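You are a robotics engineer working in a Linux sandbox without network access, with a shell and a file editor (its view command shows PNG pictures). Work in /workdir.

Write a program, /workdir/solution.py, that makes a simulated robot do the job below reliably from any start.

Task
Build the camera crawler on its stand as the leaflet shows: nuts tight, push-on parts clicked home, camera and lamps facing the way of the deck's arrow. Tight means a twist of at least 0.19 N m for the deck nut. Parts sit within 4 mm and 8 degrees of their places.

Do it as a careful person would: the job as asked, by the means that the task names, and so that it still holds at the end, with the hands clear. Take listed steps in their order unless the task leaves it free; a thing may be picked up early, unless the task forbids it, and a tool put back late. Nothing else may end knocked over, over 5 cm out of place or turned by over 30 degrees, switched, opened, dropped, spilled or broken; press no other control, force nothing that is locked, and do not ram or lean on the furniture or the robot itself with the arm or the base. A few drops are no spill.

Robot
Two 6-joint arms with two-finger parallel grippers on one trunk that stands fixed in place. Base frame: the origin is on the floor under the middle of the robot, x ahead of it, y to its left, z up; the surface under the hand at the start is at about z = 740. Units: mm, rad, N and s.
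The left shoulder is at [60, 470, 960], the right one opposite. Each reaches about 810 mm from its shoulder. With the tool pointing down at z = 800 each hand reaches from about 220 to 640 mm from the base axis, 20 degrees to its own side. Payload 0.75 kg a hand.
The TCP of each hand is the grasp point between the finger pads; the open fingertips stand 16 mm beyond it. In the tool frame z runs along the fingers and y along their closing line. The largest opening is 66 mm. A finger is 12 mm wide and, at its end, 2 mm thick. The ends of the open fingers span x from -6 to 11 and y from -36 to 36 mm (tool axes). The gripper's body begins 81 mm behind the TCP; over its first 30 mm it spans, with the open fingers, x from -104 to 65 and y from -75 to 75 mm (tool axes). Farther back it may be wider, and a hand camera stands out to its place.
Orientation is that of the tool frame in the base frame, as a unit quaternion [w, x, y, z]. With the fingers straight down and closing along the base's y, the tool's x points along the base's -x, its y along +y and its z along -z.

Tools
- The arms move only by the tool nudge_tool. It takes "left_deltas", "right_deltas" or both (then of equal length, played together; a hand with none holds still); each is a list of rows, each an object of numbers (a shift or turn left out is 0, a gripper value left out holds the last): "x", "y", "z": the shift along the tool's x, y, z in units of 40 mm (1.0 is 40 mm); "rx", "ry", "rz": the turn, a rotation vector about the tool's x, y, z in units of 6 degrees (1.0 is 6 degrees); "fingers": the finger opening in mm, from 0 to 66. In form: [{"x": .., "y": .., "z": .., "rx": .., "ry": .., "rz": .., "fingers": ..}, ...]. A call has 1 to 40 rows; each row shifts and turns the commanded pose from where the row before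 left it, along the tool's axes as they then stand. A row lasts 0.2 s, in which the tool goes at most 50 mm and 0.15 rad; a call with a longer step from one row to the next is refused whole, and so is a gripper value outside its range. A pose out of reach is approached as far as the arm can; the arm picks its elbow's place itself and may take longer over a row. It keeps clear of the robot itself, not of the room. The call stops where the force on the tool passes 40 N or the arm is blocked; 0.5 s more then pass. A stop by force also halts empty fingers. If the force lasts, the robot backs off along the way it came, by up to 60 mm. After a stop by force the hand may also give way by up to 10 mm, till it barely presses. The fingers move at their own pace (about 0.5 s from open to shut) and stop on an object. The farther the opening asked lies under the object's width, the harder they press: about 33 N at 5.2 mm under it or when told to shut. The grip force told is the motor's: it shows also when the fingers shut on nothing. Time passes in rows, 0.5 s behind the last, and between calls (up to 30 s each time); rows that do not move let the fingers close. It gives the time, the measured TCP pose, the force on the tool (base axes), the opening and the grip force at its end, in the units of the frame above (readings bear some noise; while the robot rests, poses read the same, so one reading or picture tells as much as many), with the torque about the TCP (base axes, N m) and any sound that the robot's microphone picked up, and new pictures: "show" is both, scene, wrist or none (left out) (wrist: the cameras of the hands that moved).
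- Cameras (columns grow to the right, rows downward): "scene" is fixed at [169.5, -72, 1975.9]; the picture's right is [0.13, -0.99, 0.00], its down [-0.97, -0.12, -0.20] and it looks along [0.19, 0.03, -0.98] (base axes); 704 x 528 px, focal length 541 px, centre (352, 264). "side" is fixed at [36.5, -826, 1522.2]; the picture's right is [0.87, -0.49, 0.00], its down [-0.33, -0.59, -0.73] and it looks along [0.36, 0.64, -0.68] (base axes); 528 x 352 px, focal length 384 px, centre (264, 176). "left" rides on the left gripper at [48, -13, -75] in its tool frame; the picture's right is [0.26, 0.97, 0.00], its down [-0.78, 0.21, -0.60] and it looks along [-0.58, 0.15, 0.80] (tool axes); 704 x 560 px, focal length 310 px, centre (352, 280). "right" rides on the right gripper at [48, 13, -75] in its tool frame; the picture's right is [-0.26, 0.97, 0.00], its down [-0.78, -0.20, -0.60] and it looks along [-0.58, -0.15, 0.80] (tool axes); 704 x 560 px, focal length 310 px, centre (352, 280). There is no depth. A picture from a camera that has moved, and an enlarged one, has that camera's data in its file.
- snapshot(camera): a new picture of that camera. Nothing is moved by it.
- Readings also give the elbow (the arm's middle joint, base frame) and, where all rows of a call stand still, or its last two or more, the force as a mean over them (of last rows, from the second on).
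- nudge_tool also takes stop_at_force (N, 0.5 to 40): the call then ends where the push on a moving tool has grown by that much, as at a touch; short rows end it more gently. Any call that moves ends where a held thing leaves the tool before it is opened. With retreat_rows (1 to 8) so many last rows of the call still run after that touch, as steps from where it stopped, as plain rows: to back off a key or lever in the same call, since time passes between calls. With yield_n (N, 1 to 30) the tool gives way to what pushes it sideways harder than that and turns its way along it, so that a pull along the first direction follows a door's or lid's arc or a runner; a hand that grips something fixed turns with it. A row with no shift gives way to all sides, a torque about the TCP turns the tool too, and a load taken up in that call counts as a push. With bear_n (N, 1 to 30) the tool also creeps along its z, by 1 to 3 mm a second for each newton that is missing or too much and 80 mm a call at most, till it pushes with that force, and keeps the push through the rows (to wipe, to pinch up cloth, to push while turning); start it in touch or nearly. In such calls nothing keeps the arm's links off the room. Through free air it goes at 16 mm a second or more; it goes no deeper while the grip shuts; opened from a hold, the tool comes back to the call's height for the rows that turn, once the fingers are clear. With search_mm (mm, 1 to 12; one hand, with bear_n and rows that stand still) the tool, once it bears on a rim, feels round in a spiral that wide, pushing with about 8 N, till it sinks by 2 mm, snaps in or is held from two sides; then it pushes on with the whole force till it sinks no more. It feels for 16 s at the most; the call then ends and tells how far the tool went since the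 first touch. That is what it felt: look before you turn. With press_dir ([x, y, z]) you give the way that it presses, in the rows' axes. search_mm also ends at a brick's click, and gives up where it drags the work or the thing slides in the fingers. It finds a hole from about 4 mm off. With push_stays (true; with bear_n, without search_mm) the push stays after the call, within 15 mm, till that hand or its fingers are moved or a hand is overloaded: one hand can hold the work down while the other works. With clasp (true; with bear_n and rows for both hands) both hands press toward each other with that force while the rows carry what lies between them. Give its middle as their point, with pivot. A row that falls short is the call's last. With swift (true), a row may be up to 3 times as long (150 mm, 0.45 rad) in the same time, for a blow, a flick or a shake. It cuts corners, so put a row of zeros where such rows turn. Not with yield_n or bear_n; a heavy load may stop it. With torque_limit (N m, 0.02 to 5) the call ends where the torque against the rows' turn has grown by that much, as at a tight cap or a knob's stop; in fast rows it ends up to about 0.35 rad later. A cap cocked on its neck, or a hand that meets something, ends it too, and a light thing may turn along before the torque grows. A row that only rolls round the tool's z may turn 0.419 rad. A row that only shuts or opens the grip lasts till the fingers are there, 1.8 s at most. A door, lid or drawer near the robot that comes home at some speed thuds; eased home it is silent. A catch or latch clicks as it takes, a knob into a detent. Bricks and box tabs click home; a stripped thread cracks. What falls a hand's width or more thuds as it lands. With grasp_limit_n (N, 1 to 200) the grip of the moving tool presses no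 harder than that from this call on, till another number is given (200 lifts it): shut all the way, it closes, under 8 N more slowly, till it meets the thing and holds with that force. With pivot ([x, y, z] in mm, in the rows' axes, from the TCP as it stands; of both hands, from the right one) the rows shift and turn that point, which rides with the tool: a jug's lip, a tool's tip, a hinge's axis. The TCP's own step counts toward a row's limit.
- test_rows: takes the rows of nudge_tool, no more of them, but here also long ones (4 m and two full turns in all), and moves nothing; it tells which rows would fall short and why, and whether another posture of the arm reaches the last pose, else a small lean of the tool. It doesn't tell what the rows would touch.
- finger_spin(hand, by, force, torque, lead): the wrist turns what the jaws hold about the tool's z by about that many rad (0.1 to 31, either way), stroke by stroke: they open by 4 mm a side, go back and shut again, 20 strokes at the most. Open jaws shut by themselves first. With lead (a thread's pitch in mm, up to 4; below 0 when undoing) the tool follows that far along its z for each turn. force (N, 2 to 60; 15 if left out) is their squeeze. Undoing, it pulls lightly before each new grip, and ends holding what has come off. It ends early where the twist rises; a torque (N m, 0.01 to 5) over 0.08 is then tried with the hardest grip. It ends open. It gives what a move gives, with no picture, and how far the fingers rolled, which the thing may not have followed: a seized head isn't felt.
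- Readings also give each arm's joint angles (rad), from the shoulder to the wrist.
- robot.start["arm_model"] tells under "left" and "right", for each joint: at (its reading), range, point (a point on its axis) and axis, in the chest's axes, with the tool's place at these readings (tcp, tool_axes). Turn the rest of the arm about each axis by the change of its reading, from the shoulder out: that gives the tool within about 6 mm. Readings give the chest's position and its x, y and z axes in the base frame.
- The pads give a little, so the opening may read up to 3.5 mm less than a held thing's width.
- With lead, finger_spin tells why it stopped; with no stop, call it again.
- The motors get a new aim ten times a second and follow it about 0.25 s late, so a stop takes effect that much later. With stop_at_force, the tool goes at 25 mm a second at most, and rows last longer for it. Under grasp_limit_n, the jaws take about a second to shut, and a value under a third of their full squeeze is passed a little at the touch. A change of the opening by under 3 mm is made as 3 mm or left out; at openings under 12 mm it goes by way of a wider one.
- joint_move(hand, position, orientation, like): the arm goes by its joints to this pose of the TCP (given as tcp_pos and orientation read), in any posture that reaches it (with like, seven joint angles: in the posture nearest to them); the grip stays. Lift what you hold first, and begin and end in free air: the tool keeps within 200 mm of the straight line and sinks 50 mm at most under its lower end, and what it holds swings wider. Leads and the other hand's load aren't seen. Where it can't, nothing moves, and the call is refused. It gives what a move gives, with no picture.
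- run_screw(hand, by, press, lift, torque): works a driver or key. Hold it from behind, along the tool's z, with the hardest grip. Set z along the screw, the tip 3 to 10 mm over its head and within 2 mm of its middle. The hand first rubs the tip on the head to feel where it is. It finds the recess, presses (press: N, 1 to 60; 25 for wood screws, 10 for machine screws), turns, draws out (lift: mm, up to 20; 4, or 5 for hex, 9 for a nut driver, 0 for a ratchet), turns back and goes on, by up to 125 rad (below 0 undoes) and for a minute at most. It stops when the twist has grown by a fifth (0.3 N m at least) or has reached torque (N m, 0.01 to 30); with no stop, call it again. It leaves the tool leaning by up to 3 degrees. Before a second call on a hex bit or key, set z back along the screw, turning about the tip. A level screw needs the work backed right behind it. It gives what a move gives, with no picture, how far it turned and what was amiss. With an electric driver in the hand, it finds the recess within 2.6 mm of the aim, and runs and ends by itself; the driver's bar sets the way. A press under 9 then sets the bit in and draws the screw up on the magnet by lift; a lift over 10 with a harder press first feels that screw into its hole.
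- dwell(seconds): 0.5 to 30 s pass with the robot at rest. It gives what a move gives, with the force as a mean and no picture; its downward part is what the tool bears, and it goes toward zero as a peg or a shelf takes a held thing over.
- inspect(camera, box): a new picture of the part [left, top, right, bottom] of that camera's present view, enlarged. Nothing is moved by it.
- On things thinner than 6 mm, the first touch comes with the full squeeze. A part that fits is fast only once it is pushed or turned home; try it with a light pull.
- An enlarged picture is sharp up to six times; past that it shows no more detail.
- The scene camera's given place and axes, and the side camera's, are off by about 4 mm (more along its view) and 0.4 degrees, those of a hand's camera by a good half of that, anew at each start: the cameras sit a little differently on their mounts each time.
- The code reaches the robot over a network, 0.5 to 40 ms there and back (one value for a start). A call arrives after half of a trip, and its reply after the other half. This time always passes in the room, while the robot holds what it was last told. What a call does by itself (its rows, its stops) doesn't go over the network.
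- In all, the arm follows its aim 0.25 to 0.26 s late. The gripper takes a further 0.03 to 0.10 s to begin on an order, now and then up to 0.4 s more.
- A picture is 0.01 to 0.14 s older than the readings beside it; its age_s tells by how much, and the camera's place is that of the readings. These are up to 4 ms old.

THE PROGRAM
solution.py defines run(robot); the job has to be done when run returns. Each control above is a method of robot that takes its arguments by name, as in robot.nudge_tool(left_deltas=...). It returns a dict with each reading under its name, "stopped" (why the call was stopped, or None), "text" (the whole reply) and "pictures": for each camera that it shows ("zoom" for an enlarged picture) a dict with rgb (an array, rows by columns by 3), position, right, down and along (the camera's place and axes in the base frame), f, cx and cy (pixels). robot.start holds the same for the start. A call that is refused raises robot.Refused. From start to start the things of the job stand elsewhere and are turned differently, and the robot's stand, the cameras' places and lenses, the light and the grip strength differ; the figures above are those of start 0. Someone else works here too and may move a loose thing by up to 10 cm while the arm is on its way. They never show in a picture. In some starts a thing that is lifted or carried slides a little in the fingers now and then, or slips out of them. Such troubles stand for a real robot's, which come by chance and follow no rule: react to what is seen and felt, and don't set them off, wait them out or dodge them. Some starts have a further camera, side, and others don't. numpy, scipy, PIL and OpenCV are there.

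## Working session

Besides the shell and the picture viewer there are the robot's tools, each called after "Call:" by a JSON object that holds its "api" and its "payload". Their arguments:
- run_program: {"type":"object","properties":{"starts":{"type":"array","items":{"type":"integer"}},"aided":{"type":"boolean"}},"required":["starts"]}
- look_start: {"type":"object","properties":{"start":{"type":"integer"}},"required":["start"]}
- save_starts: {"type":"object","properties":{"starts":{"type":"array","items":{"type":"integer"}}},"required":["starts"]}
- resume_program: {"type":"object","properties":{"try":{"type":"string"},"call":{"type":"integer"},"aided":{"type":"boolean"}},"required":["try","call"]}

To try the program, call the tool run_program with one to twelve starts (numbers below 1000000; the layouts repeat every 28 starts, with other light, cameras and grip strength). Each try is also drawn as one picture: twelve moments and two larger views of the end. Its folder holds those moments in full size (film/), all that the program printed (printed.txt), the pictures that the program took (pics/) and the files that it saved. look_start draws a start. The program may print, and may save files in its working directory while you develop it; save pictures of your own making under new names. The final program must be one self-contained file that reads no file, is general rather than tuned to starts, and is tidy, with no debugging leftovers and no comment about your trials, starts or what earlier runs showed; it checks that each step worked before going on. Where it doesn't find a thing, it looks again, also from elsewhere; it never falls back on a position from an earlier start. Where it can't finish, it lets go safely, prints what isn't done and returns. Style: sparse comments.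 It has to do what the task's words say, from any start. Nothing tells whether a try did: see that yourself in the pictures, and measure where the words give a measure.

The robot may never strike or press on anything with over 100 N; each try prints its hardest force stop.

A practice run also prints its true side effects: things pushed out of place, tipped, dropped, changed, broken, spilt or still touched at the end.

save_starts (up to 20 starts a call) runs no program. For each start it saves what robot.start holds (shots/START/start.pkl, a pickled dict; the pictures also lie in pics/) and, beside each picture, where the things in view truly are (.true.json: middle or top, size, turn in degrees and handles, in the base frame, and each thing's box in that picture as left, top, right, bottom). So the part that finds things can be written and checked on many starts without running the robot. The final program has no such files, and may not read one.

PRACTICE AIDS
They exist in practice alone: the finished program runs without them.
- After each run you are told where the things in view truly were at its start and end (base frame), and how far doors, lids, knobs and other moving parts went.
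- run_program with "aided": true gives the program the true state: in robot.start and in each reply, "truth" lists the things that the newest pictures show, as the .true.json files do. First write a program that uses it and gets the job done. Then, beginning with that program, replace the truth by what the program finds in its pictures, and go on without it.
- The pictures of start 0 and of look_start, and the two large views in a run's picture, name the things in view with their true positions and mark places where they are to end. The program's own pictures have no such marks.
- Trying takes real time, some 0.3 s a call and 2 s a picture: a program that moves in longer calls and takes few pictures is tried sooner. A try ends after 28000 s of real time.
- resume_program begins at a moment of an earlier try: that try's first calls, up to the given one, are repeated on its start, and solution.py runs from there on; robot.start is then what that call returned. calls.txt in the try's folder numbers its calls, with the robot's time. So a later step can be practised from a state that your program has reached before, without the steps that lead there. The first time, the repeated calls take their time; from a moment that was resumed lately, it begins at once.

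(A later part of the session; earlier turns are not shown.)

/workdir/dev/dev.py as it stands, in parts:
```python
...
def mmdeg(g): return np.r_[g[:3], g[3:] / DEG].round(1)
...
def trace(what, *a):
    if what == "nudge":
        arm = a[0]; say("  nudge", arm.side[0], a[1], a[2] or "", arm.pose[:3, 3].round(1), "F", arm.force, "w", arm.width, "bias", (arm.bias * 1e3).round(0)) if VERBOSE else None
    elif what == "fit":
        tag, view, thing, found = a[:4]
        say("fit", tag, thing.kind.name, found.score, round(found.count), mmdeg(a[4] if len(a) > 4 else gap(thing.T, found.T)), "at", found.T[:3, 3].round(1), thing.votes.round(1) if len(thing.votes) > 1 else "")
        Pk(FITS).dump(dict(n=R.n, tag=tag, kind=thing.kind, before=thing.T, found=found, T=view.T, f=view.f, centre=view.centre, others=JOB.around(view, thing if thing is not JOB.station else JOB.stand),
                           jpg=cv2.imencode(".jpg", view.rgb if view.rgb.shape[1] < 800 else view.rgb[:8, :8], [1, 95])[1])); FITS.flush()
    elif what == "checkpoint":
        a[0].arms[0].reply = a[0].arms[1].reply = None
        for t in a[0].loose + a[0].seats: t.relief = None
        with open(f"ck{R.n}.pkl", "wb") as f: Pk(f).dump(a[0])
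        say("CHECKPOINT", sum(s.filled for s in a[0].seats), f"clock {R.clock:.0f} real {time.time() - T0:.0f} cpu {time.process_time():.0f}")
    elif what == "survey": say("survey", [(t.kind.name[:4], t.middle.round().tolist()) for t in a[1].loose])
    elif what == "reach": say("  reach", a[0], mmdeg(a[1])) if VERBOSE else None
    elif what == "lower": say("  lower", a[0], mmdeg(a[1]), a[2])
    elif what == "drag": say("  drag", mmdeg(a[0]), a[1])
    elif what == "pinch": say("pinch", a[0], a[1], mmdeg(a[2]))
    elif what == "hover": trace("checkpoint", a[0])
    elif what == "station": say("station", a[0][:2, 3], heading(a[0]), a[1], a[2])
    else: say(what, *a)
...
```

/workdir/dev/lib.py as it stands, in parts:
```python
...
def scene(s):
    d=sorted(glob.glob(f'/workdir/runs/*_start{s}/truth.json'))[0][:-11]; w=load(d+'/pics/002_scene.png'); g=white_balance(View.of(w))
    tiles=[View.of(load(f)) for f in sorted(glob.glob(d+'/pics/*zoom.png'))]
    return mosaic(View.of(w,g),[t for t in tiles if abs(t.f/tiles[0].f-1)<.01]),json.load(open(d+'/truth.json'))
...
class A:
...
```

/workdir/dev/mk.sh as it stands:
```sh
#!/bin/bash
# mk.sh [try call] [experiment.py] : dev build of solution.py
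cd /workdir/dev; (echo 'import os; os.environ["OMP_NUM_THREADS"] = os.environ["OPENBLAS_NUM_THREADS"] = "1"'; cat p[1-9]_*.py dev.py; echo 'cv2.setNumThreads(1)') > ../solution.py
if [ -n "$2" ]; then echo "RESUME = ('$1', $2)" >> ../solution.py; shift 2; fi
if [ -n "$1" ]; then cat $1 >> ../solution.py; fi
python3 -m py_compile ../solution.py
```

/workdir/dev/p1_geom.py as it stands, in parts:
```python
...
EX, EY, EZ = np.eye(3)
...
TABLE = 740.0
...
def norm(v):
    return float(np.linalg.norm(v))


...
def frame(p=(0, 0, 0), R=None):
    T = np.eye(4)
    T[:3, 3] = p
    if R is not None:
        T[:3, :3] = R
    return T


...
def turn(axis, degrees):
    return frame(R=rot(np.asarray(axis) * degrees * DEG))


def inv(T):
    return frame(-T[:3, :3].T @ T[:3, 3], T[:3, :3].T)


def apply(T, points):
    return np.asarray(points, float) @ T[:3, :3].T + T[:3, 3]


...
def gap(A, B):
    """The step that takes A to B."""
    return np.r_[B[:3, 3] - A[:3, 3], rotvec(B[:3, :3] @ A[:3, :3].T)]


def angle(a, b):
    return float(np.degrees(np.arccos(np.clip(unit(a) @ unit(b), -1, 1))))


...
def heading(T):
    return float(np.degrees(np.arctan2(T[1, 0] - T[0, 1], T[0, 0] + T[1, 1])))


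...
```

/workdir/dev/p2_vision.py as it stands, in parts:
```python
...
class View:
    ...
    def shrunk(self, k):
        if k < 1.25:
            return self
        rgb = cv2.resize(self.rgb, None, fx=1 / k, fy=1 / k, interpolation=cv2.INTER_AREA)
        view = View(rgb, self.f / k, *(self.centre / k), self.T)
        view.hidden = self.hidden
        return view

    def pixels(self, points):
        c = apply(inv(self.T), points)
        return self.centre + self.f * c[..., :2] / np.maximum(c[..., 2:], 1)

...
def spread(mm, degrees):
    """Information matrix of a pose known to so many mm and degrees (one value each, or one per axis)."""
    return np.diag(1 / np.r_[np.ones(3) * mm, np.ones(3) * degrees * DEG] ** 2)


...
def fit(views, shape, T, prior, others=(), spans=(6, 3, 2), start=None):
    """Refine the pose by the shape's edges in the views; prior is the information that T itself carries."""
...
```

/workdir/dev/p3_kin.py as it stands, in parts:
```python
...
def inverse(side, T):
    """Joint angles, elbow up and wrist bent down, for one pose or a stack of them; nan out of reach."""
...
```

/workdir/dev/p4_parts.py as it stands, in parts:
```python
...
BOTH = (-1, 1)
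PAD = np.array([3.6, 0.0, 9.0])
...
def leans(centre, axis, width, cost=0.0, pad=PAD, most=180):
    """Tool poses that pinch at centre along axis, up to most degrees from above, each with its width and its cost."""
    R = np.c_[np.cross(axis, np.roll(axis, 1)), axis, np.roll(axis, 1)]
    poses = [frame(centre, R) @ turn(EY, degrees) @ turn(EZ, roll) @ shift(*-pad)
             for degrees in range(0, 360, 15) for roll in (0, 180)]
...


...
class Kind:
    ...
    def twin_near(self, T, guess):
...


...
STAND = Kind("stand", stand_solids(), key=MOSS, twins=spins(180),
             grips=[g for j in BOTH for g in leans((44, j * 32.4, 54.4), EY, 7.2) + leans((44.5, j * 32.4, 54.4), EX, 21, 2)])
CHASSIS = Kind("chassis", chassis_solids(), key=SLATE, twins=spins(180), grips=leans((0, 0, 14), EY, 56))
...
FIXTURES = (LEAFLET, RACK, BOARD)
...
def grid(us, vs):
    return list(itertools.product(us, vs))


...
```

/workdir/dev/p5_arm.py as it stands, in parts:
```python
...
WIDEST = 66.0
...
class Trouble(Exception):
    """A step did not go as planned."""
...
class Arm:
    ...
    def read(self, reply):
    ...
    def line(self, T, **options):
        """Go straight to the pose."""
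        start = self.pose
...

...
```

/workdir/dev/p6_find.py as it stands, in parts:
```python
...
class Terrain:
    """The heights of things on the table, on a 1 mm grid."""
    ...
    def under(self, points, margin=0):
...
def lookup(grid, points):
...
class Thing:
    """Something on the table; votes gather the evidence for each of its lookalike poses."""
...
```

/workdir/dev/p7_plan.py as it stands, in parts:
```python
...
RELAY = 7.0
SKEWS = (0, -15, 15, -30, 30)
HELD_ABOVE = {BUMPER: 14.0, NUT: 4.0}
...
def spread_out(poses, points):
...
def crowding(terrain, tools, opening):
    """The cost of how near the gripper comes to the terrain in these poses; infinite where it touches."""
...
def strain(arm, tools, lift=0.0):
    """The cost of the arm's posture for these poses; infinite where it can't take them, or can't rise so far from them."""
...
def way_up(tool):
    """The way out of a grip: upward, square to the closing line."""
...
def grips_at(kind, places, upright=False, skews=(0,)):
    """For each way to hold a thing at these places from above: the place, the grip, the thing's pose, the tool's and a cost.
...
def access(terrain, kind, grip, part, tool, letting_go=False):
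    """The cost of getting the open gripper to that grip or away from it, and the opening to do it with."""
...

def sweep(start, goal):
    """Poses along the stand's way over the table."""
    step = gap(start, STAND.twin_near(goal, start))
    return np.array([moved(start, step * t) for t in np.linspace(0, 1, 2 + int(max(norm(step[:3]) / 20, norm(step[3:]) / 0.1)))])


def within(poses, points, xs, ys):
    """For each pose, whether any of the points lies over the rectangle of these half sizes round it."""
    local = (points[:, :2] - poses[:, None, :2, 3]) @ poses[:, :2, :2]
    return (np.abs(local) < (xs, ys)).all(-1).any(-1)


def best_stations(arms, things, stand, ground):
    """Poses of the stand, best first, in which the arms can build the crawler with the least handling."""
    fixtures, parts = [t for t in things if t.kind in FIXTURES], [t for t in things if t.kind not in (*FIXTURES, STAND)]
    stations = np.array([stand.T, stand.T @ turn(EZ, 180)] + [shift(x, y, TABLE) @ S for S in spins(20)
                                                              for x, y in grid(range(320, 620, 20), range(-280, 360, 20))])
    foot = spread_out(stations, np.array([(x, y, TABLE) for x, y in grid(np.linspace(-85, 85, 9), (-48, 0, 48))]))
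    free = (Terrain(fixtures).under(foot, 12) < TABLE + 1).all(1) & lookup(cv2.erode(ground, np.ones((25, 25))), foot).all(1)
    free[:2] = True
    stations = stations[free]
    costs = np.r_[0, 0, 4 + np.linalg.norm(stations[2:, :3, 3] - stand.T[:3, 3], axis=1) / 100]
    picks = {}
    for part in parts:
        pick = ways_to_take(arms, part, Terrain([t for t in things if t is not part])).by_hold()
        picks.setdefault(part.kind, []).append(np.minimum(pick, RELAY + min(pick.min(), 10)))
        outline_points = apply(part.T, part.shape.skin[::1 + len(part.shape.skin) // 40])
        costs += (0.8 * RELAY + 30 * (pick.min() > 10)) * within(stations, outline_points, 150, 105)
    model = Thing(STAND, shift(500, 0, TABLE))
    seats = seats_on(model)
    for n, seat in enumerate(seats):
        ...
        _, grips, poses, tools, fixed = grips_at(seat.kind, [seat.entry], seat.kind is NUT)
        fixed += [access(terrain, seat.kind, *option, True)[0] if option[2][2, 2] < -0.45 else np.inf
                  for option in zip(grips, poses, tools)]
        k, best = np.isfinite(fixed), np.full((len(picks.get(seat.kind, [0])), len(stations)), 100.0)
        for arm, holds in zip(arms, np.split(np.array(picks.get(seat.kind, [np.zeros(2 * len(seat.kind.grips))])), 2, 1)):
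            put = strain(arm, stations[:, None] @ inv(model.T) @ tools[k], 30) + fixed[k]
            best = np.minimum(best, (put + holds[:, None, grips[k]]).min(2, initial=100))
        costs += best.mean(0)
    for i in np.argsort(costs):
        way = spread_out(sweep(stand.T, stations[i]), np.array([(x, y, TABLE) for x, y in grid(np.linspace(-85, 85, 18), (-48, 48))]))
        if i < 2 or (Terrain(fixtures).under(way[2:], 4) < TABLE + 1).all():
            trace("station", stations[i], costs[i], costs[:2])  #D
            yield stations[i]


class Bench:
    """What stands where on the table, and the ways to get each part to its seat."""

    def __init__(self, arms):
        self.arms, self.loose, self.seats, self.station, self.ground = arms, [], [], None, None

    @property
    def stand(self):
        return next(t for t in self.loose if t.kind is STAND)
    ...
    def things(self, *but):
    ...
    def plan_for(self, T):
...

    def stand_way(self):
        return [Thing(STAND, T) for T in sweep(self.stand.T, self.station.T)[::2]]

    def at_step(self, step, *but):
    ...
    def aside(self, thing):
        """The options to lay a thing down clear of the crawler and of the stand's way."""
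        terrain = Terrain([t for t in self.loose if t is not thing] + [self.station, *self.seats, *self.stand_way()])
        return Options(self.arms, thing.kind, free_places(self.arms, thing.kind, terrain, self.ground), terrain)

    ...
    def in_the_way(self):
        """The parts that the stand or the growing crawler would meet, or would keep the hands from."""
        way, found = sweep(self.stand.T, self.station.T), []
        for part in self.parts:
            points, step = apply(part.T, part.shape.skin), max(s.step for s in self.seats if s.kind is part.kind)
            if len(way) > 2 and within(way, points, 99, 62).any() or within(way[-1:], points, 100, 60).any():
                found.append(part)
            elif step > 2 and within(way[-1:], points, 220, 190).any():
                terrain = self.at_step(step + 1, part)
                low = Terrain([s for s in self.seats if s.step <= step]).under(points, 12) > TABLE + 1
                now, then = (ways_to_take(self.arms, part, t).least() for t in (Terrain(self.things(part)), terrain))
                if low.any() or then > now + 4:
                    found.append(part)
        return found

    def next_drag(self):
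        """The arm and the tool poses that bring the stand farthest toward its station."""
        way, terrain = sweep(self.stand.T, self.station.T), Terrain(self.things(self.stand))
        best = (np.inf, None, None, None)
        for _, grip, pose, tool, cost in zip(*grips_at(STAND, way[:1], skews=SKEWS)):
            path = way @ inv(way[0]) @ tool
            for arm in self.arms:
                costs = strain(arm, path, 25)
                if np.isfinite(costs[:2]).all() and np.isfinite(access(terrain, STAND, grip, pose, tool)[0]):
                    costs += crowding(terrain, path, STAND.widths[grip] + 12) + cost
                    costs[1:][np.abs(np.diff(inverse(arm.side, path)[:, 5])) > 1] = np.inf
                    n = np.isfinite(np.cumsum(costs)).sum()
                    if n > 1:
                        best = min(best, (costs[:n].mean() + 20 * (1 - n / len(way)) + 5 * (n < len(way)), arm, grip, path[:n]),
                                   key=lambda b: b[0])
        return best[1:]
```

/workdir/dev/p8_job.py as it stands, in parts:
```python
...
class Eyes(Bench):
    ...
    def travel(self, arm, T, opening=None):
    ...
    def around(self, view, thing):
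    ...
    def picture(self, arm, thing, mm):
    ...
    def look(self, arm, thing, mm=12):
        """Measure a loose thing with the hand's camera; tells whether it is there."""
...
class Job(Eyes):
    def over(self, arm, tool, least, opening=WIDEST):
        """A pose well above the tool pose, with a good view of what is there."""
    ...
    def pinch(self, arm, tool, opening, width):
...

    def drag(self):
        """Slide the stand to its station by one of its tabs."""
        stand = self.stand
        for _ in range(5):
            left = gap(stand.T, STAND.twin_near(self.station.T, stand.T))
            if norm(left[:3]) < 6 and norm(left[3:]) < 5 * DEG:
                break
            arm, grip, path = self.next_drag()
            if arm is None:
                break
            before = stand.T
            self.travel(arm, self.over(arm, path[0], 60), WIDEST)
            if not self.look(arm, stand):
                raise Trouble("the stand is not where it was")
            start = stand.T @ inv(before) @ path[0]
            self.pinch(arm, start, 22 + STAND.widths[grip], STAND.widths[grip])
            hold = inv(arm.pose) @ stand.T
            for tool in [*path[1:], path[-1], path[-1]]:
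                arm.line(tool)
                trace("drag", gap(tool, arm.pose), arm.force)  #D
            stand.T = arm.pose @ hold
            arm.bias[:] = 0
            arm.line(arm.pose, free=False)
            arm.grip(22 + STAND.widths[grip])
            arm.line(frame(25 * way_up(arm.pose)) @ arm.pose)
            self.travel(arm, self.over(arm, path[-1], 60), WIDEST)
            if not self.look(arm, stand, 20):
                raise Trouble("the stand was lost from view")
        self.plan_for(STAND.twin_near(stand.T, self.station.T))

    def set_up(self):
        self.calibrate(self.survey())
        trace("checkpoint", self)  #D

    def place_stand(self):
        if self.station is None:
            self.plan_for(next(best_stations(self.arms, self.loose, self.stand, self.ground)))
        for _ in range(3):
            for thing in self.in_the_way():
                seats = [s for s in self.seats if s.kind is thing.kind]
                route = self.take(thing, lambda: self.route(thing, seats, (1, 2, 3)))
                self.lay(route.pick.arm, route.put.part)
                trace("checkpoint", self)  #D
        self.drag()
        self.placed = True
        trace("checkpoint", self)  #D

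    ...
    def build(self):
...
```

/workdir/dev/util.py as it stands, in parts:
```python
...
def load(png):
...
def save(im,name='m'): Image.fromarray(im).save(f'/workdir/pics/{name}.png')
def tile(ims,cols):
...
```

```bash
cd /workdir/dev
python3 - <<'E'
s=open('p7_plan.py').read()
a=s.index("def sweep("); b=s.index("def within(")
s=s[:a]+'''def towed(T, tab, goals):
    """The stand's poses when that tab is drawn straight to each of the goals; it swings round like a trailer."""
    lever, ways = complex(*(T[:3, :3] @ tab)[:2]), (goals - apply(T, tab)[:2]) @ (1, 1j)
    before = np.angle(ways / lever)
    after = 2 * np.arctan(np.tan(before / 2) * np.exp(-abs(ways * lever) / (SWING ** 2 + abs(lever) ** 2)))
    poses = np.tile(T, (len(goals), 1, 1))
    poses[:, :3, :3] = Rotation.from_rotvec(np.outer(before - after, EZ)).as_matrix() @ T[:3, :3]
    poses[:, :2, 3] = goals - (poses[:, :3, :3] @ tab)[:, :2]
    return poses


def towing_way(T, tab, goal):
    start = apply(T, tab)[:2]
    return towed(T, tab, np.linspace(start, goal, 2 + int(norm(goal - start) / 20)))


def best_tow(arms, terrain, way, tab):
    """The arm, the grip and the tool's poses with which the stand can be drawn along that way."""
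    best = (np.inf, None, None, None)
    for _, grip, pose, tool, cost in zip(*grips_at(STAND, way[:1])):
        path = way @ inv(way[0]) @ tool
        for arm in arms if norm(apply(tool, PAD) - apply(way[0], tab)) < 5 else ():
            total = cost + strain(arm, path, 25).mean()
            if total < best[0] and np.abs(np.diff(inverse(arm.side, path)[:, 5])).max() < 1:
                total += access(terrain, STAND, grip, pose, tool)[0] + crowding(terrain, path, STAND.widths[grip] + 12).mean()
                best = min(best, (total, arm, grip, path), key=lambda b: b[0])
    return best[1:]


'''+s[b:]
a=s.index("def best_stations("); b=s.index("    picks = {}")
s=s[:a]+'''def best_station(arms, things, stand, ground):
    """The pose of the stand in which the arms can build the crawler with the least handling, and the tab that tows it there."""
    fixtures, parts = [t for t in things if t.kind in FIXTURES], [t for t in things if t.kind not in (*FIXTURES, STAND)]
    goals = np.array(grid(range(250, 640, 18), range(-320, 400, 18)), float)
    stations = np.concatenate([[stand.T], *(towed(stand.T, tab, goals) for tab in TABS)])
    tabs = np.r_[TABS[:1], np.repeat(TABS, len(goals), 0)]
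    foot = spread_out(stations, np.array([(x, y, 0) for x, y in grid(np.linspace(-85, 85, 9), (-48, 0, 48))]))
    free = (Terrain(fixtures).under(foot, 12) < TABLE + 1).all(1) & lookup(cv2.erode(ground, np.ones((25, 25))), foot).all(1)
    free[0] = True
    stations, tabs = stations[free], tabs[free]
    ways = stations[:, :3, 3] - stand.T[:3, 3]
    pushed = np.maximum(-(ways * (tabs @ stand.T[:3, :3].T)).sum(1), 0) / 55
    costs = np.tile(np.r_[0, 4 + np.linalg.norm(ways[1:], axis=1) / 100 + pushed[1:] / 25], 2)
    stations, tabs = np.r_[stations, stations @ turn(EZ, 180)], np.r_[tabs, tabs]
'''+s[b:]
a=s.index("    for i in np.argsort(costs):\n        way = spread_out"); b=s.index("class Bench")
s=s[:a]+'''    terrain, rim = Terrain(fixtures), np.array([(x, y, 0) for x, y in grid(np.linspace(-85, 85, 18), (-48, 48))])
    for i in np.argsort(costs):
        trace("station", stations[i], costs[i], costs.min())  #D
        if not (stations[i, :3, 3] - stand.T[:3, 3]).any():
            return stations[i], None
        way = towing_way(stand.T, tabs[i], apply(STAND.twin_near(stations[i], stand.T) if False else stations[i % (len(tabs) // 2)], tabs[i])[:2])
        if (terrain.under(spread_out(way[2:], rim), 4) < TABLE + 1).all() and best_tow(arms, terrain, way, tabs[i])[0]:
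            return stations[i], (tabs[i], apply(way[-1], tabs[i])[:2])


'''.replace("STAND.twin_near(stations[i], stand.T) if False else ","")+s[b:]
s=s.replace("SKEWS = (0,","SWING = 75.0\nTABS = np.array([(i * 44, j * 32.4, 54.4) for i, j in grid(BOTH, BOTH)])\nSKEWS = (0,")
s=s.replace('''    def stand_way(self):
        return [Thing(STAND, T) for T in sweep(self.stand.T, self.station.T)[::2]]
''','''    def stand_way(self):
        return towing_way(self.stand.T, *self.tow) if self.tow else self.stand.T[None]
''')
s=s.replace("[self.station, *self.seats, *self.stand_way()])","[self.station, *self.seats] +\n                          [Thing(STAND, T) for T in self.stand_way()[::2]])")
s=s.replace("way, found = sweep(self.stand.T, self.station.T), []","way, found = self.stand_way(), []")
s=s.replace("self.station, self.ground = arms, [], [], None, None","self.station, self.tow, self.ground = arms, [], [], None, None, None")
s=s[:s.index("\n    def next_drag")]
open('p7_plan.py','w').write(s)
s=open('p8_job.py').read()
a=s.index("    def drag(self)"); b=s.index("    def set_up")
s=s[:a]+'''    def drag(self):
        """Tow the stand to its station by one of its tabs."""
        stand, (tab, goal) = self.stand, self.tow
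        before = stand.T
        arm, grip, path = best_tow(self.arms, Terrain(self.things(stand)), self.stand_way(), tab)
        if arm is None:
            raise Trouble("the stand can't be got at")
        self.travel(arm, self.over(arm, path[0], 60), WIDEST)
        if not self.look(arm, stand):
            raise Trouble("the stand is not where it was")
        hold, width = inv(before) @ path[0], STAND.widths[grip]
        self.pinch(arm, stand.T @ hold, width + 22, width)
        bias = arm.bias
        try:
            for _ in range(2 * len(path) + 4):
                way = self.stand_way()
                if norm(way[-1, :3, 3] - way[0, :3, 3]) < 5:
                    break
                arm.line(way[1] @ hold if len(way) < 3 else way[2] @ hold)
                stand.T = towed(stand.T, tab, apply(arm.pose, PAD)[None, :2])[0]
                trace("drag", gap(stand.T @ hold, arm.pose), arm.force, arm.width)  #D
                if arm.width < width - 4.5 or not self.look_at_stand(arm, tab):
                    raise Trouble("the stand's tab slipped out")
        finally:
            arm.bias = bias
            arm.line(arm.pose, free=False)
            arm.grip(width + 22)
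            arm.line(frame(25 * way_up(arm.pose)) @ arm.pose)
        self.travel(arm, self.over(arm, stand.T @ hold, 60), WIDEST)
        if not self.look(arm, stand):
            raise Trouble("the stand was lost from view")
        self.plan_for(STAND.twin_near(stand.T, self.station.T))
        self.tow = None

    def look_at_stand(self, arm, tab):
        stand, view = self.stand, arm.picture()
        pin = apply(stand.T, tab)
        found = max((fit([view.shrunk(2)], STAND.shape, stand.T, spread((6, 6, 0.5), (0.3, 0.3, 8)), self.around(view, stand),
                         start=frame(pin) @ turn(EZ, a) @ frame(-pin) @ stand.T) for a in (0, -4, 4, -8, 8)), key=lambda f: f.score)
        trace("fit", "tow", view, stand, found)  #D
        if found.score > 0.25:
            stand.T = found.T
        return found.score > 0.25

'''+s[b:]
s=s.replace('''            self.plan_for(next(best_stations(self.arms, self.loose, self.stand, self.ground)))''','''            T, self.tow = best_station(self.arms, self.loose, self.stand, self.ground)
            self.plan_for(T)''')
s=s.replace('''        self.drag()
        self.placed''','''        if self.tow:
            self.drag()
        self.placed''')
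open('p8_job.py','w').write(s)
s=open('dev.py').read()
s=s.replace('mmdeg(a[0]), a[1])\n    elif what == "pinch"','mmdeg(a[0]), *a[1:])\n    elif what == "pinch"')
open('dev.py','w').write(s)
E
cat > t26.py <<'E'
from lib import *
np.set_printoptions(precision=0, suppress=True, linewidth=220)
last=[0]
def trace(*a):
    if a[0]=='station': last[:]=[a[2],a[3],last[-1]+1]
for s in map(int,sys.argv[1:]):
    th=found(s); st=next(t for t in th if t.kind is STAND); last[:]=[0]; t=time.time()
    T,tow=best_station([A('left'),A('right')],th,st,np.load(f'/tmp/ground{s}.npy'))
    print(s,st.T[:2,3],round(heading(st.T)),'->',T[:2,3],round(heading(T)),tow and tow[0][:2],np.array(last),f'{time.time()-t:.0f}s',flush=True)
E
(python3 t26.py $(seq 0 13) > /tmp/a.txt &  python3 t26.py $(seq 14 27) > /tmp/b.txt; wait; cat /tmp/a.txt /tmp/b.txt)
```

```text
0 [505.  -6.] 63 -> [337. -67.] -123 [-44.  32.] [0] 14s
1 [461.  38.] 2 -> [349. -37.] 179 [-44. -32.] [0] 10s
2 [569. 165.] 95 -> [370.  66.] 65 [-44.  32.] [0] 10s
3 [527.  38.] 59 -> [422.  11.] 112 [44. 32.] [0] 12s
4 [517.  29.] 90 -> [394. -45.] -32 [44. 32.] [0] 9s
5 [527.  12.] 90 -> [388. -42.] -115 [-44.  32.] [0] 9s
6 [504.  53.] 171 -> [385. -37.] -2 [44. 32.] [0] 10s
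7 [530.  57.] 168 -> [386. -39.] -4 [44. 32.] [0] 10s
8 [527. 128.] 86 -> [389.  82.] 62 [-44.  32.] [0] 10s
9 [511. 121.] 90 -> [390.  98.] 60 [-44.  32.] [0] 10s
10 [565. 142.] 114 -> [410.  41.] 19 [ 44. -32.] [0] 10s
11 [560. 326.] 160 -> [530. 350.] -1 [-44. -32.] [0] 9s
12 [520.  40.] -6 -> [355. -13.] 163 [-44. -32.] [0] 11s
13 [492.  57.] 45 -> [336.  17.] 119 [44. 32.] [0] 11s
14 [577. 259.] 167 -> [413. 288.] -40 [44. 32.] [0] 13s
15 [577.  41.] 156 -> [577.  41.] -24 None [0] 13s
16 [586.  -8.] 36 -> [586.  -8.] 36 None [0] 14s
17 [530. 141.] 78 -> [337.  77.] 57 [-44.  32.] [0] 10s
18 [494. 206.] 31 -> [353. 117.] 62 [-44.  32.] [0] 11s
19 [500.  32.] 72 -> [388.  33.] 116 [44. 32.] [0] 11s
20 [519. -25.] -1 -> [409. -49.] -16 [-44. -32.] [0] 10s
21 [552. 109.] 166 -> [391.  43.] -14 [44. 32.] [0] 12s
22 [572. -81.] 50 -> [395. -84.] 39 [-44.  32.] [0] 10s
23 [616. 164.] 172 -> [446.  58.] 56 [ 44. -32.] [0] 9s
24 [504. 157.] -1 -> [403.  89.] -2 [-44. -32.] [0] 10s
25 [524. 137.] 23 -> [366.  36.] 180 [-44. -32.] [0] 11s
26 [551.  81.] 54 -> [390.  73.] 121 [44. 32.] [0] 10s
27 [599. 149.] 87 -> [412. 156.] 133 [44. 32.] [0] 10s
```

```bash
cd /workdir/dev; sed -i 's/^for s in map/import lib; lib.trace=trace\nfor s in map/' t26.py; (python3 t26.py 0 4 11 14 15 > /tmp/a.txt &  python3 t26.py 16 22 23 27 12 > /tmp/b.txt; wait; cat /tmp/a.txt /tmp/b.txt); cat > t27.py <<'E'
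from lib import *
ims=[]
for s in map(int,sys.argv[1:]):
    v,_=scene(s); x,y=np.mgrid[820:220:-1.6,800:-600:-1.6]
    uv=v.pixels(np.dstack([x,y,np.full(x.shape,750)])).astype(np.float32)
    im=cv2.remap(cv2.GaussianBlur(v.rgb,(0,0),.8),uv,None,cv2.INTER_LINEAR)
    P=lambda x,y:(int((800-y)/1.6),int((820-x)/1.6))
    for sd in (470,-470):
        for r in (585,736): cv2.circle(im,P(60,sd),int(r/1.6),(255,0,255),1)
    cv2.putText(im,str(s),(5,20),0,.7,(255,0,0),2); ims.append(im)
save(tile(ims,2))
E
python3 t27.py 11 14 15 16 23 27
```

```text
0 [505.  -6.] 63 -> [337. -67.] -123 [-44.  32.] [67. 62. 14.] 15s
4 [517.  29.] 90 -> [394. -45.] -32 [44. 32.] [93. 93.  1.] 10s
11 [560. 326.] 160 -> [530. 350.] -1 [-44. -32.] [96. 96.  1.] 9s
14 [577. 259.] 167 -> [413. 288.] -40 [44. 32.] [117. 117.   1.] 10s
15 [577.  41.] 156 -> [577.  41.] -24 None [ 609.   95. 1075.] 13s
16 [586.  -8.] 36 -> [586.  -8.] 36 None [ 717.   71. 1282.] 17s
22 [572. -81.] 50 -> [395. -84.] 39 [-44.  32.] [104.  72. 142.] 11s
23 [616. 164.] 172 -> [446.  58.] 56 [ 44. -32.] [138. 138.   1.] 9s
27 [599. 149.] 87 -> [412. 156.] 133 [44. 32.] [108.  85.  47.] 11s
12 [520.  40.] -6 -> [355. -13.] 163 [-44. -32.] [64. 64.  2.] 11s
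```

View /workdir/pics/m.png

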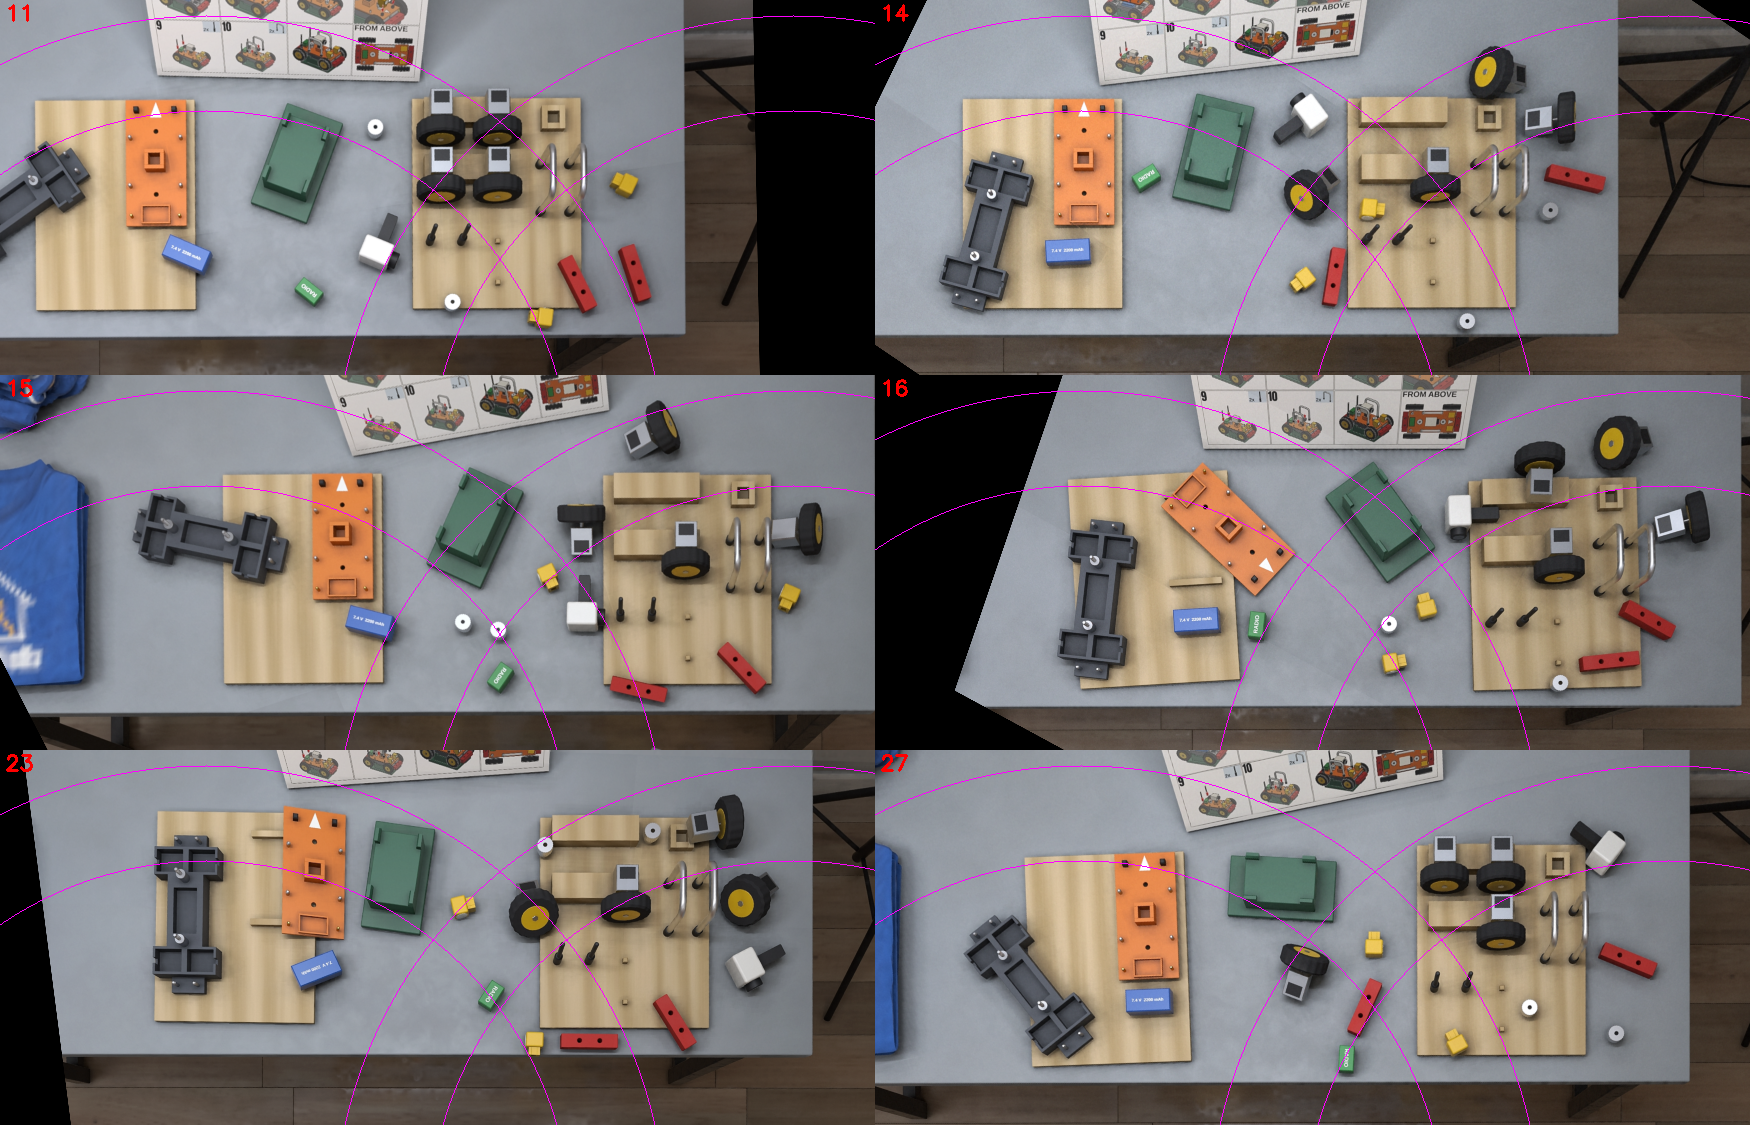

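```bash
cd /workdir/dev; python3 - <<'E'
s=open('p4_parts.py').read()
s=s.replace('''grips=[g for j in BOTH for g in leans((44, j * 32.4, 54.4), EY, 7.2) + leans((44.5, j * 32.4, 54.4), EX, 21, 2)])''',
'''grips=[g for j in BOTH for z, cost in ((54.4, 0), (56, 0.5))
                    for g in leans((44, j * 32.4, z), EY, 7.2, cost, most=45) + leans((44.5, j * 32.4, z), EX, 21, cost + 1, most=45)])''')
open('p4_parts.py','w').write(s)
s=open('p7_plan.py').read()
a=s.index("def best_tow("); b=s.index("def within(")
s=s[:a]+'''def best_tow(arms, terrain, way, tab):
    """The arm, the grip and the tool's poses that draw the stand farthest along that way; None if it can't be brought to its end."""
    best = (np.inf, None)
    for _, grip, pose, tool, cost in zip(*grips_at(STAND, way[:1])):
        path = way @ inv(way[0]) @ tool
        for arm in arms if norm(apply(tool, PAD) - apply(way[0], tab)) < 5 else ():
            costs = cost + strain(arm, path, 25)
            costs[1:][np.abs(np.diff(inverse(arm.side, path)[:, 5])) > 1] = np.inf
            if np.isfinite(costs[:2]).all():
                costs += access(terrain, STAND, grip, pose, tool)[0] + crowding(terrain, path, STAND.widths[grip] + 12)
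                n = np.isfinite(np.cumsum(costs)).sum()
                if n >= min(4, len(way)):
                    best = min(best, (costs[:n].mean() + 20 * (1 - n / len(way)) + 5 * (n < len(way)), (arm, grip, path[:n])),
                               key=lambda b: b[0])
    done = best[1] and len(best[1][2])
    return best[1] if done and (done == len(way) or best_tow(arms, terrain, way[done - 1:], tab)) else None


'''+s[b:]
s=s.replace("best_tow(arms, terrain, way, tabs[i])[0]","best_tow(arms, terrain, way, tabs[i])")
open('p7_plan.py','w').write(s)
s=open('p8_job.py').read()
s=s.replace('''        arm, grip, path = best_tow(self.arms, Terrain(self.things(stand)), self.stand_way(), tab)
        if arm is None:
            raise Trouble("the stand can't be got at")
''','''        leg = best_tow(self.arms, Terrain(self.things(stand)), self.stand_way(), tab)
        if leg is None:
            raise Trouble("the stand can't be got at")
        arm, grip, path = leg
''').replace("stand, (tab, goal) = self.stand, self.tow","stand, tab = self.stand, self.tow[0]")
s=s.replace('''                way = self.stand_way()
                if norm(way[-1''','''                way = towing_way(stand.T, tab, apply(path[-1], PAD)[:2])
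                if norm(way[-1''')
s=s.replace('''        self.plan_for(STAND.twin_near(stand.T, self.station.T))
        self.tow = None
''','''        if norm(apply(stand.T, tab)[:2] - self.tow[1]) < 15:
            self.tow = None
            self.plan_for(STAND.twin_near(stand.T, self.station.T))
''').replace("        if self.tow:\n            self.drag()","        while self.tow:\n            self.drag()")
open('p8_job.py','w').write(s)
E
(python3 t26.py 0 22 15 > /tmp/a.txt &  python3 t26.py 16 23 27 > /tmp/b.txt; wait; cat /tmp/a.txt /tmp/b.txt)
cat > x.py <<'E'
def EXPERIMENT(job):
    job.station = None
    job.build()
E
./mk.sh 023_start12 128 x.py
```

```text
0 [505.  -6.] 63 -> [332. -39.] -5 [-44. -32.] [62. 62.  1.] 15s
22 [572. -81.] 50 -> [390. -72.] -60 [44. 32.] [72. 72.  1.] 10s
15 [577.  41.] 156 -> [394.  17.] 31 [ 44. -32.] [95. 95.  1.] 10s
16 [586.  -8.] 36 -> [408. -47.] -13 [-44. -32.] [71. 71.  1.] 15s
23 [616. 164.] 172 -> [446.  58.] 56 [ 44. -32.] [138. 138.   1.] 10s
27 [599. 149.] 87 -> [390.  63.] 61 [-44.  32.] [85. 85.  1.] 10s
```

```bash
cd /workdir/dev; head -3 ../runs/023_start12/calls.txt | cut -c1-150; tail -2 ../runs/023_start12/calls.txt | cut -c1-150; sed -i 's/job.station = None/job.station = job.tow = None/' x.py; ./mk.sh 023_start12 128 x.py
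```

```text
1 2.9 s nudge_tool
2 5.7 s nudge_tool
3 5.7 s snapshot
154 344.3 s nudge_tool
155 344.4 s inspect
```

Call:
{"api": "resume_program", "payload": {"try": "023_start12", "call": 128}}

```text
start 12: the program ran to its end; ended at 1528 s after 830 calls; force stops 1, the hardest at 52 N; side effects: none; picture: runs/024_start12/film.png
truly, at the start (base frame, mm): work stand middle [515.0, 44.0, 768.0], turned 174.0 degrees; crawler chassis middle [512.0, 469.0, 779.0], turned -111.0 degrees; drive wheel unit middle [479.0, -151.0, 787.0], turned -90.0 degrees; drive wheel unit middle [479.0, -239.0, 787.0], turned -90.0 degrees; drive wheel unit middle [569.0, -151.0, 787.0], turned -90.0 degrees; drive wheel unit middle [569.0, -239.0, 787.0], turned -90.0 degrees; battery pack middle [356.0, 345.0, 762.0], turned -98.0 degrees; crawler bumper middle [325.0, 56.0, 750.0], turned 95.0 degrees; crawler bumper middle [660.0, -437.0, 750.0], turned 85.0 degrees; crawler deck middle [500.0, 257.0, 769.0], turned -13.0 degrees; roll bar middle [467.0, -313.0, 799.0], turned 0.0 degrees; roll bar middle [467.0, -359.0, 799.0], turned 0.0 degrees; radio receiver middle [352.0, 168.0, 752.0], turned -91.0 degrees; mast camera middle [360.0, -429.0, 759.0], turned -162.0 degrees; deck nut middle [313.0, 5.0, 752.0], turned 124.0 degrees; deck nut middle [388.0, -311.0, 761.0], turned 70.0 degrees
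truly, at the end (base frame, mm): work stand middle [396.0, -33.0, 768.0], turned 167.0 degrees; crawler chassis middle [396.0, -33.0, 816.0], turned 167.0 degrees; drive wheel unit middle [329.0, 24.0, 810.0], turned 167.0 degrees; drive wheel unit middle [464.0, -90.0, 810.0], turned -13.0 degrees; drive wheel unit middle [481.0, -11.0, 810.0], turned 167.0 degrees; drive wheel unit middle [311.0, -55.0, 810.0], turned -13.0 degrees; battery pack middle [396.0, -33.0, 813.0], turned -13.0 degrees; crawler bumper middle [286.0, -7.0, 806.0], turned -13.0 degrees; crawler bumper middle [507.0, -59.0, 806.0], turned 167.0 degrees; crawler deck middle [397.0, -34.0, 842.0], turned 167.0 degrees; roll bar middle [396.0, -45.0, 872.0], turned 170.0 degrees; roll bar middle [387.0, -78.0, 880.0], turned -13.0 degrees; radio receiver middle [478.0, -53.0, 848.0], turned -13.0 degrees; mast camera middle [395.0, -111.0, 791.0], turned -173.0 degrees; deck nut middle [445.0, -44.0, 852.0], turned 115.0 degrees; deck nut middle [351.0, -25.0, 854.0], turned 128.0 degrees
calls 958 real 673 cpu 84 filled 19
```

```bash
cd /workdir/runs; grep -v stays 024*/log.txt | cut -c1-170 | head -120
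```

```text
[128] station [388.03 -24.08] 172.03 50.74 50.74
[130] fit look wheel unit 0.57 192 [-2.4 -0.8 -0.4  0.1  0.1 -0.5] at [ 495.8 -151.7  786.2] [ 0.6 -0.2  0.   0. ]
[137] pinch 33.30 34 [-0.8  0.1 -1.6 -0.1  0.6 -0.1]
[140] fit held wheel unit 0.63 170 [-2.1 -0.  -1.5 -0.5 -0.2  0.2] at [ 498.9 -150.7  839.8] [ 1.6 -0.2  0.   0. ]
[142] fit held wheel unit 0.66 187 [ 0.   0.   0.  -0.3  0.1 -0. ] at [ 469.2 -491.5  793.8] [ 2.6 -0.2  0.   0. ]
[145]   lower 5 [-1.   1.  -1.1  0.5  0.3  0.5] [-1.2  0.7 -2. ]
[146]   lower 2 [-0.6  0.2  0.2  0.   0.3 -0.2] [-5.2 -0.5 -2.3]
[147]   lower -1 [ 0.4 -0.3  0.2 -0.1 -0.1 -0.1] [-1.6 -0.4 -3.7]
[148]   lower -4 [ 0.5  0.9  2.2  0.2 -0.2 -0.1] [-0.9  0.8  0.5]
[152] CHECKPOINT 0 clock 348 real 83 cpu 16
[155] fit look stand 0.39 383 [-0.6 -0.   0.3  0.   0.2 -0. ] at [516.4  43.9 740.1] 
[164] pinch 7.20 7.20 [ 0.6 -0.6 -1.7 -0.3 -0.3  0.1]
[165]   drag [-0.3 -0.  -1.2  0.4 -1.6  2.1] [9.  0.4 0.4] 7.30
[166] fit tow stand 0.45 198 [-0.4  1.  -0.   0.  -0.1  0.6] at [511.1  45.3 740. ] 
[167]   drag [-0.1 -0.1 -0.4  0.7 -0.7  3.2] [10.7  0.7 -0.8] 7.40
[168] fit tow stand 0.42 217 [-0.3  1.6  0.1 -0.  -0.   1.3] at [502.3  46.1 740.1] 
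[169]   drag [-0.1 -0.  -0.   0.5 -0.7  3.5] [11.8  3.9  0.2] 7.30
[170] fit tow stand 0.43 198 [0.4 2.3 0.2 0.  0.  2.3] at [489.8  43.7 740.3] 
[171]   drag [-0.1 -0.1  0.6  0.7 -0.4  3.1] [9.4 8.4 0.1] 7.20
[172] fit tow stand 0.39 194 [ 1.7  1.8  0.1  0.  -0.   2.2] at [478.6  40.1 740.3] 
[173]   drag [-0.  -0.1  1.2  0.7 -0.1  3. ] [ 9.4 11.1 -4.1] 7.20
[174] fit tow stand 0.34 193 [ 2.7  2.2  0.1  0.  -0.1  2.5] at [464.7  33.4 740.5] 
[175] ODD nudge_tool {'stopped': 'stopped in row 5 (left hand): the arm was blocked; the commanded pose is now the measured one', 'stops so far': 1, 'stopped in row 5 (le
[176] ODD nudge_tool {'stops so far': 1}
[177] ODD nudge_tool {'stops so far': 1}
[178] ODD nudge_tool {'stops so far': 1}
[178] trouble the left arm was stopped: stopped in row 5 (left hand): the arm was blocked; the commanded pose is now the measured one
[179] ODD nudge_tool {'stops so far': 1}
[180] ODD nudge_tool {'stops so far': 1}
[181] ODD nudge_tool {'stops so far': 1}
[188] survey [('leaf', [761.0, 53.0, 867.0]), ('part', [447.0, -245.0, 755.0]), ('boar', [442.0, 372.0, 749.0]), ('stan', [465.0, 33.0, 768.0]), ('deck', [502.0, 257.0, 7
[189] ODD nudge_tool {'stops so far': 1}
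[190] fit look stand 0.37 327 [-8.6 -6.4 -0.4  0.1  0.1  1.9] at [456.   27.  740.1] 
[191] ODD nudge_tool {'stops so far': 1}
[192] ODD nudge_tool {'stops so far': 1}
[193] ODD nudge_tool {'stops so far': 1}
[194] ODD nudge_tool {'stops so far': 1}
[195] ODD nudge_tool {'stops so far': 1}
[196] ODD nudge_tool {'stops so far': 1}
[197] ODD nudge_tool {'stops so far': 1}
[197] pinch 7.20 7.20 [ 0.  -0.1 -1.  -0.1  0.1 -0. ]
[198] ODD nudge_tool {'stops so far': 1}
[198]   drag [-0.2  0.  -0.4  0.9 -1.5 -2.6] [ 7.4  6.1 -0.8] 7.30
[199] fit tow stand 0.35 152 [ 1.8 -1.  -0.1 -0.4  0.  -1.9] at [439.    7.4 740. ] 
[200] ODD nudge_tool {'stops so far': 1}
[200]   drag [-0.1  0.2  0.4  0.2 -0.6 -3.3] [4.9 1.4 0. ] 7.30
[201] fit tow stand 0.35 151 [ 3.8 -2.1 -0.2 -0.3  0.1 -3. ] at [423.3 -10.6 739.8] 
[202] ODD nudge_tool {'stops so far': 1}
[202]   drag [-0.   0.2  1.   0.4 -0.5 -4.3] [ 6.5 -0.2 -6.9] 7.30
[203] fit tow stand 0.32 150 [ 2.5 -2.7 -0.1 -0.3  0.  -4.2] at [400.  -28.6 739.8] 
[204] ODD nudge_tool {'stops so far': 1}
[204]   drag [-0.   0.2  1.4 -0.1 -0.4 -2.9] [11.6  3.1 -4.1] 7.50
[205] fit tow stand 0.37 152 [ 4.8 -1.   0.3 -0.2  0.1 -1.3] at [401.2 -30.5 740. ] 
[206] ODD nudge_tool {'stops so far': 1}
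[206]   drag [-0.   0.2  1.1 -0.  -0.6 -3. ] [10.4  1.7 -2.9] 7.80
[207] fit tow stand 0.33 151 [ 1.6  0.7  0.2 -0.2  0.  -0.2] at [397.2 -30.9 740.3] 
[208] ODD nudge_tool {'stops so far': 1}
[208]   drag [ 0.   0.2  0.8 -0.3  0.  -2.1] [ 5.6 -7.8 -3.2] 7.40
[209] fit tow stand 0.33 149 [ 1.5  0.  -0.1 -0.2  0.  -1.3] at [394.1 -31.7 740.2] 
[210] ODD nudge_tool {'stops so far': 1}
[211] ODD nudge_tool {'stops so far': 1}
[212] ODD nudge_tool {'stops so far': 1}
[213] ODD nudge_tool {'stops so far': 1}
[214] fit look stand 0.37 261 [ 4.1 -1.  -0.1  1.4 -0.4 -0.2] at [398.2 -32.7 740.2] 
[214] CHECKPOINT 0 clock 432 real 137 cpu 32
[215] ODD nudge_tool {'stops so far': 1}
[216] ODD nudge_tool {'stops so far': 1}
[217] fit look chassis 0.81 543 [ 0.3 -1.   0.8 -0.  -0.   0. ] at [514.6 467.9 750.5] 
[218] ODD nudge_tool {'stops so far': 1}
[219] ODD nudge_tool {'stops so far': 1}
[220] ODD nudge_tool {'stops so far': 1}
[221] ODD nudge_tool {'stops so far': 1}
[222] ODD nudge_tool {'stops so far': 1}
[223] ODD nudge_tool {'stops so far': 1}
[224] ODD nudge_tool {'stops so far': 1}
[225] ODD nudge_tool {'stops so far': 1}
[226] ODD nudge_tool {'stops so far': 1}
[226] pinch 55.60 56 [-0.1  0.6  0.7  0.2 -0.2  0.1]
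[227] ODD nudge_tool {'stops so far': 1}
[228] ODD nudge_tool {'stops so far': 1}
[229] fit held chassis 0.73 444 [ 1.1  0.2  0.4 -0.3  0.   0.1] at [509.9 469.  797. ] 
[230] ODD nudge_tool {'stops so far': 1}
[231] fit base stand 0.00 0 [0. 0. 0. 0. 0. 0.] at [398.2 -32.7 740.2] 
[232] ODD nudge_tool {'stops so far': 1}
[233] ODD nudge_tool {'stops so far': 1}
[234] ODD nudge_tool {'stops so far': 1}
[235] ODD nudge_tool {'stops so far': 1}
[236] fit held chassis 0.78 444 [ 0.  -0.   0.   0.1  0.   0. ] at [398.3 -32.4 805.3] 
[237] fit base stand 0.30 34 [-0.1 -0.4  0.   0.1 -0.   0.2] at [398.1 -33.1 740.2] 
[238] ODD nudge_tool {'stops so far': 1}
[239] ODD nudge_tool {'stops so far': 1}
[240] ODD nudge_tool {'stops so far': 1}
[241] ODD nudge_tool {'stops so far': 1}
[241] CHECKPOINT 0 clock 475 real 156 cpu 33
[242] ODD nudge_tool {'stops so far': 1}
[242]   lower 14.50 [ 1.4 -0.1 -1.3  0.1 -0.3  0. ] [-0.9  1.3 -4.9]
[243] ODD nudge_tool {'stops so far': 1}
[243]   lower 12.50 [ 0.2 -0.2  0.7  0.1  0.   0. ] [-6.1 10.  -4.7]
[244] ODD nudge_tool {'stops so far': 1}
[244]   lower 10.50 [ 1.6 -1.9  3.  -0.4 -0.3 -0.1] [ 1.1 -2.2 -3.2]
[244] say left 13.47 10.50
[245] ODD nudge_tool {'stops so far': 1}
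[246] ODD nudge_tool {'stops so far': 1}
[247] ODD nudge_tool {'stops so far': 1}
[248] ODD nudge_tool {'stops so far': 1}
[249] ODD nudge_tool {'stops so far': 1}
[250] fit seated chassis 0.81 528 [-0.7  0.3  2.8 -0.3  0.1  0.2] at [397.6 -32.5 788.4] 
[250] CHECKPOINT 1 clock 486 real 161 cpu 34
[251] ODD nudge_tool {'stops so far': 1}
[252] ODD nudge_tool {'stops so far': 1}
[253] fit look wheel unit 0.64 191 [-0.4 -0.6 -0.2  0.1 -0.4  0.1] at [ 585.7 -239.8  786.4] [ 0.6 -0.3  0.   0. ]
[254] ODD nudge_tool {'stops so far': 1}
[255] ODD nudge_tool {'stops so far': 1}
[256] ODD nudge_tool {'stops so far': 1}
[257] ODD nudge_tool {'stops so far': 1}
[258] ODD nudge_tool {'stops so far': 1}
[259] ODD nudge_tool {'stops so far': 1}
[260] ODD nudge_tool {'stops so far': 1}
[260] pinch 33.30 34 [-1.5 -0.2 -3.6 -0.6  0.3 -0.2]
[261] ODD nudge_tool {'stops so far': 1}
```

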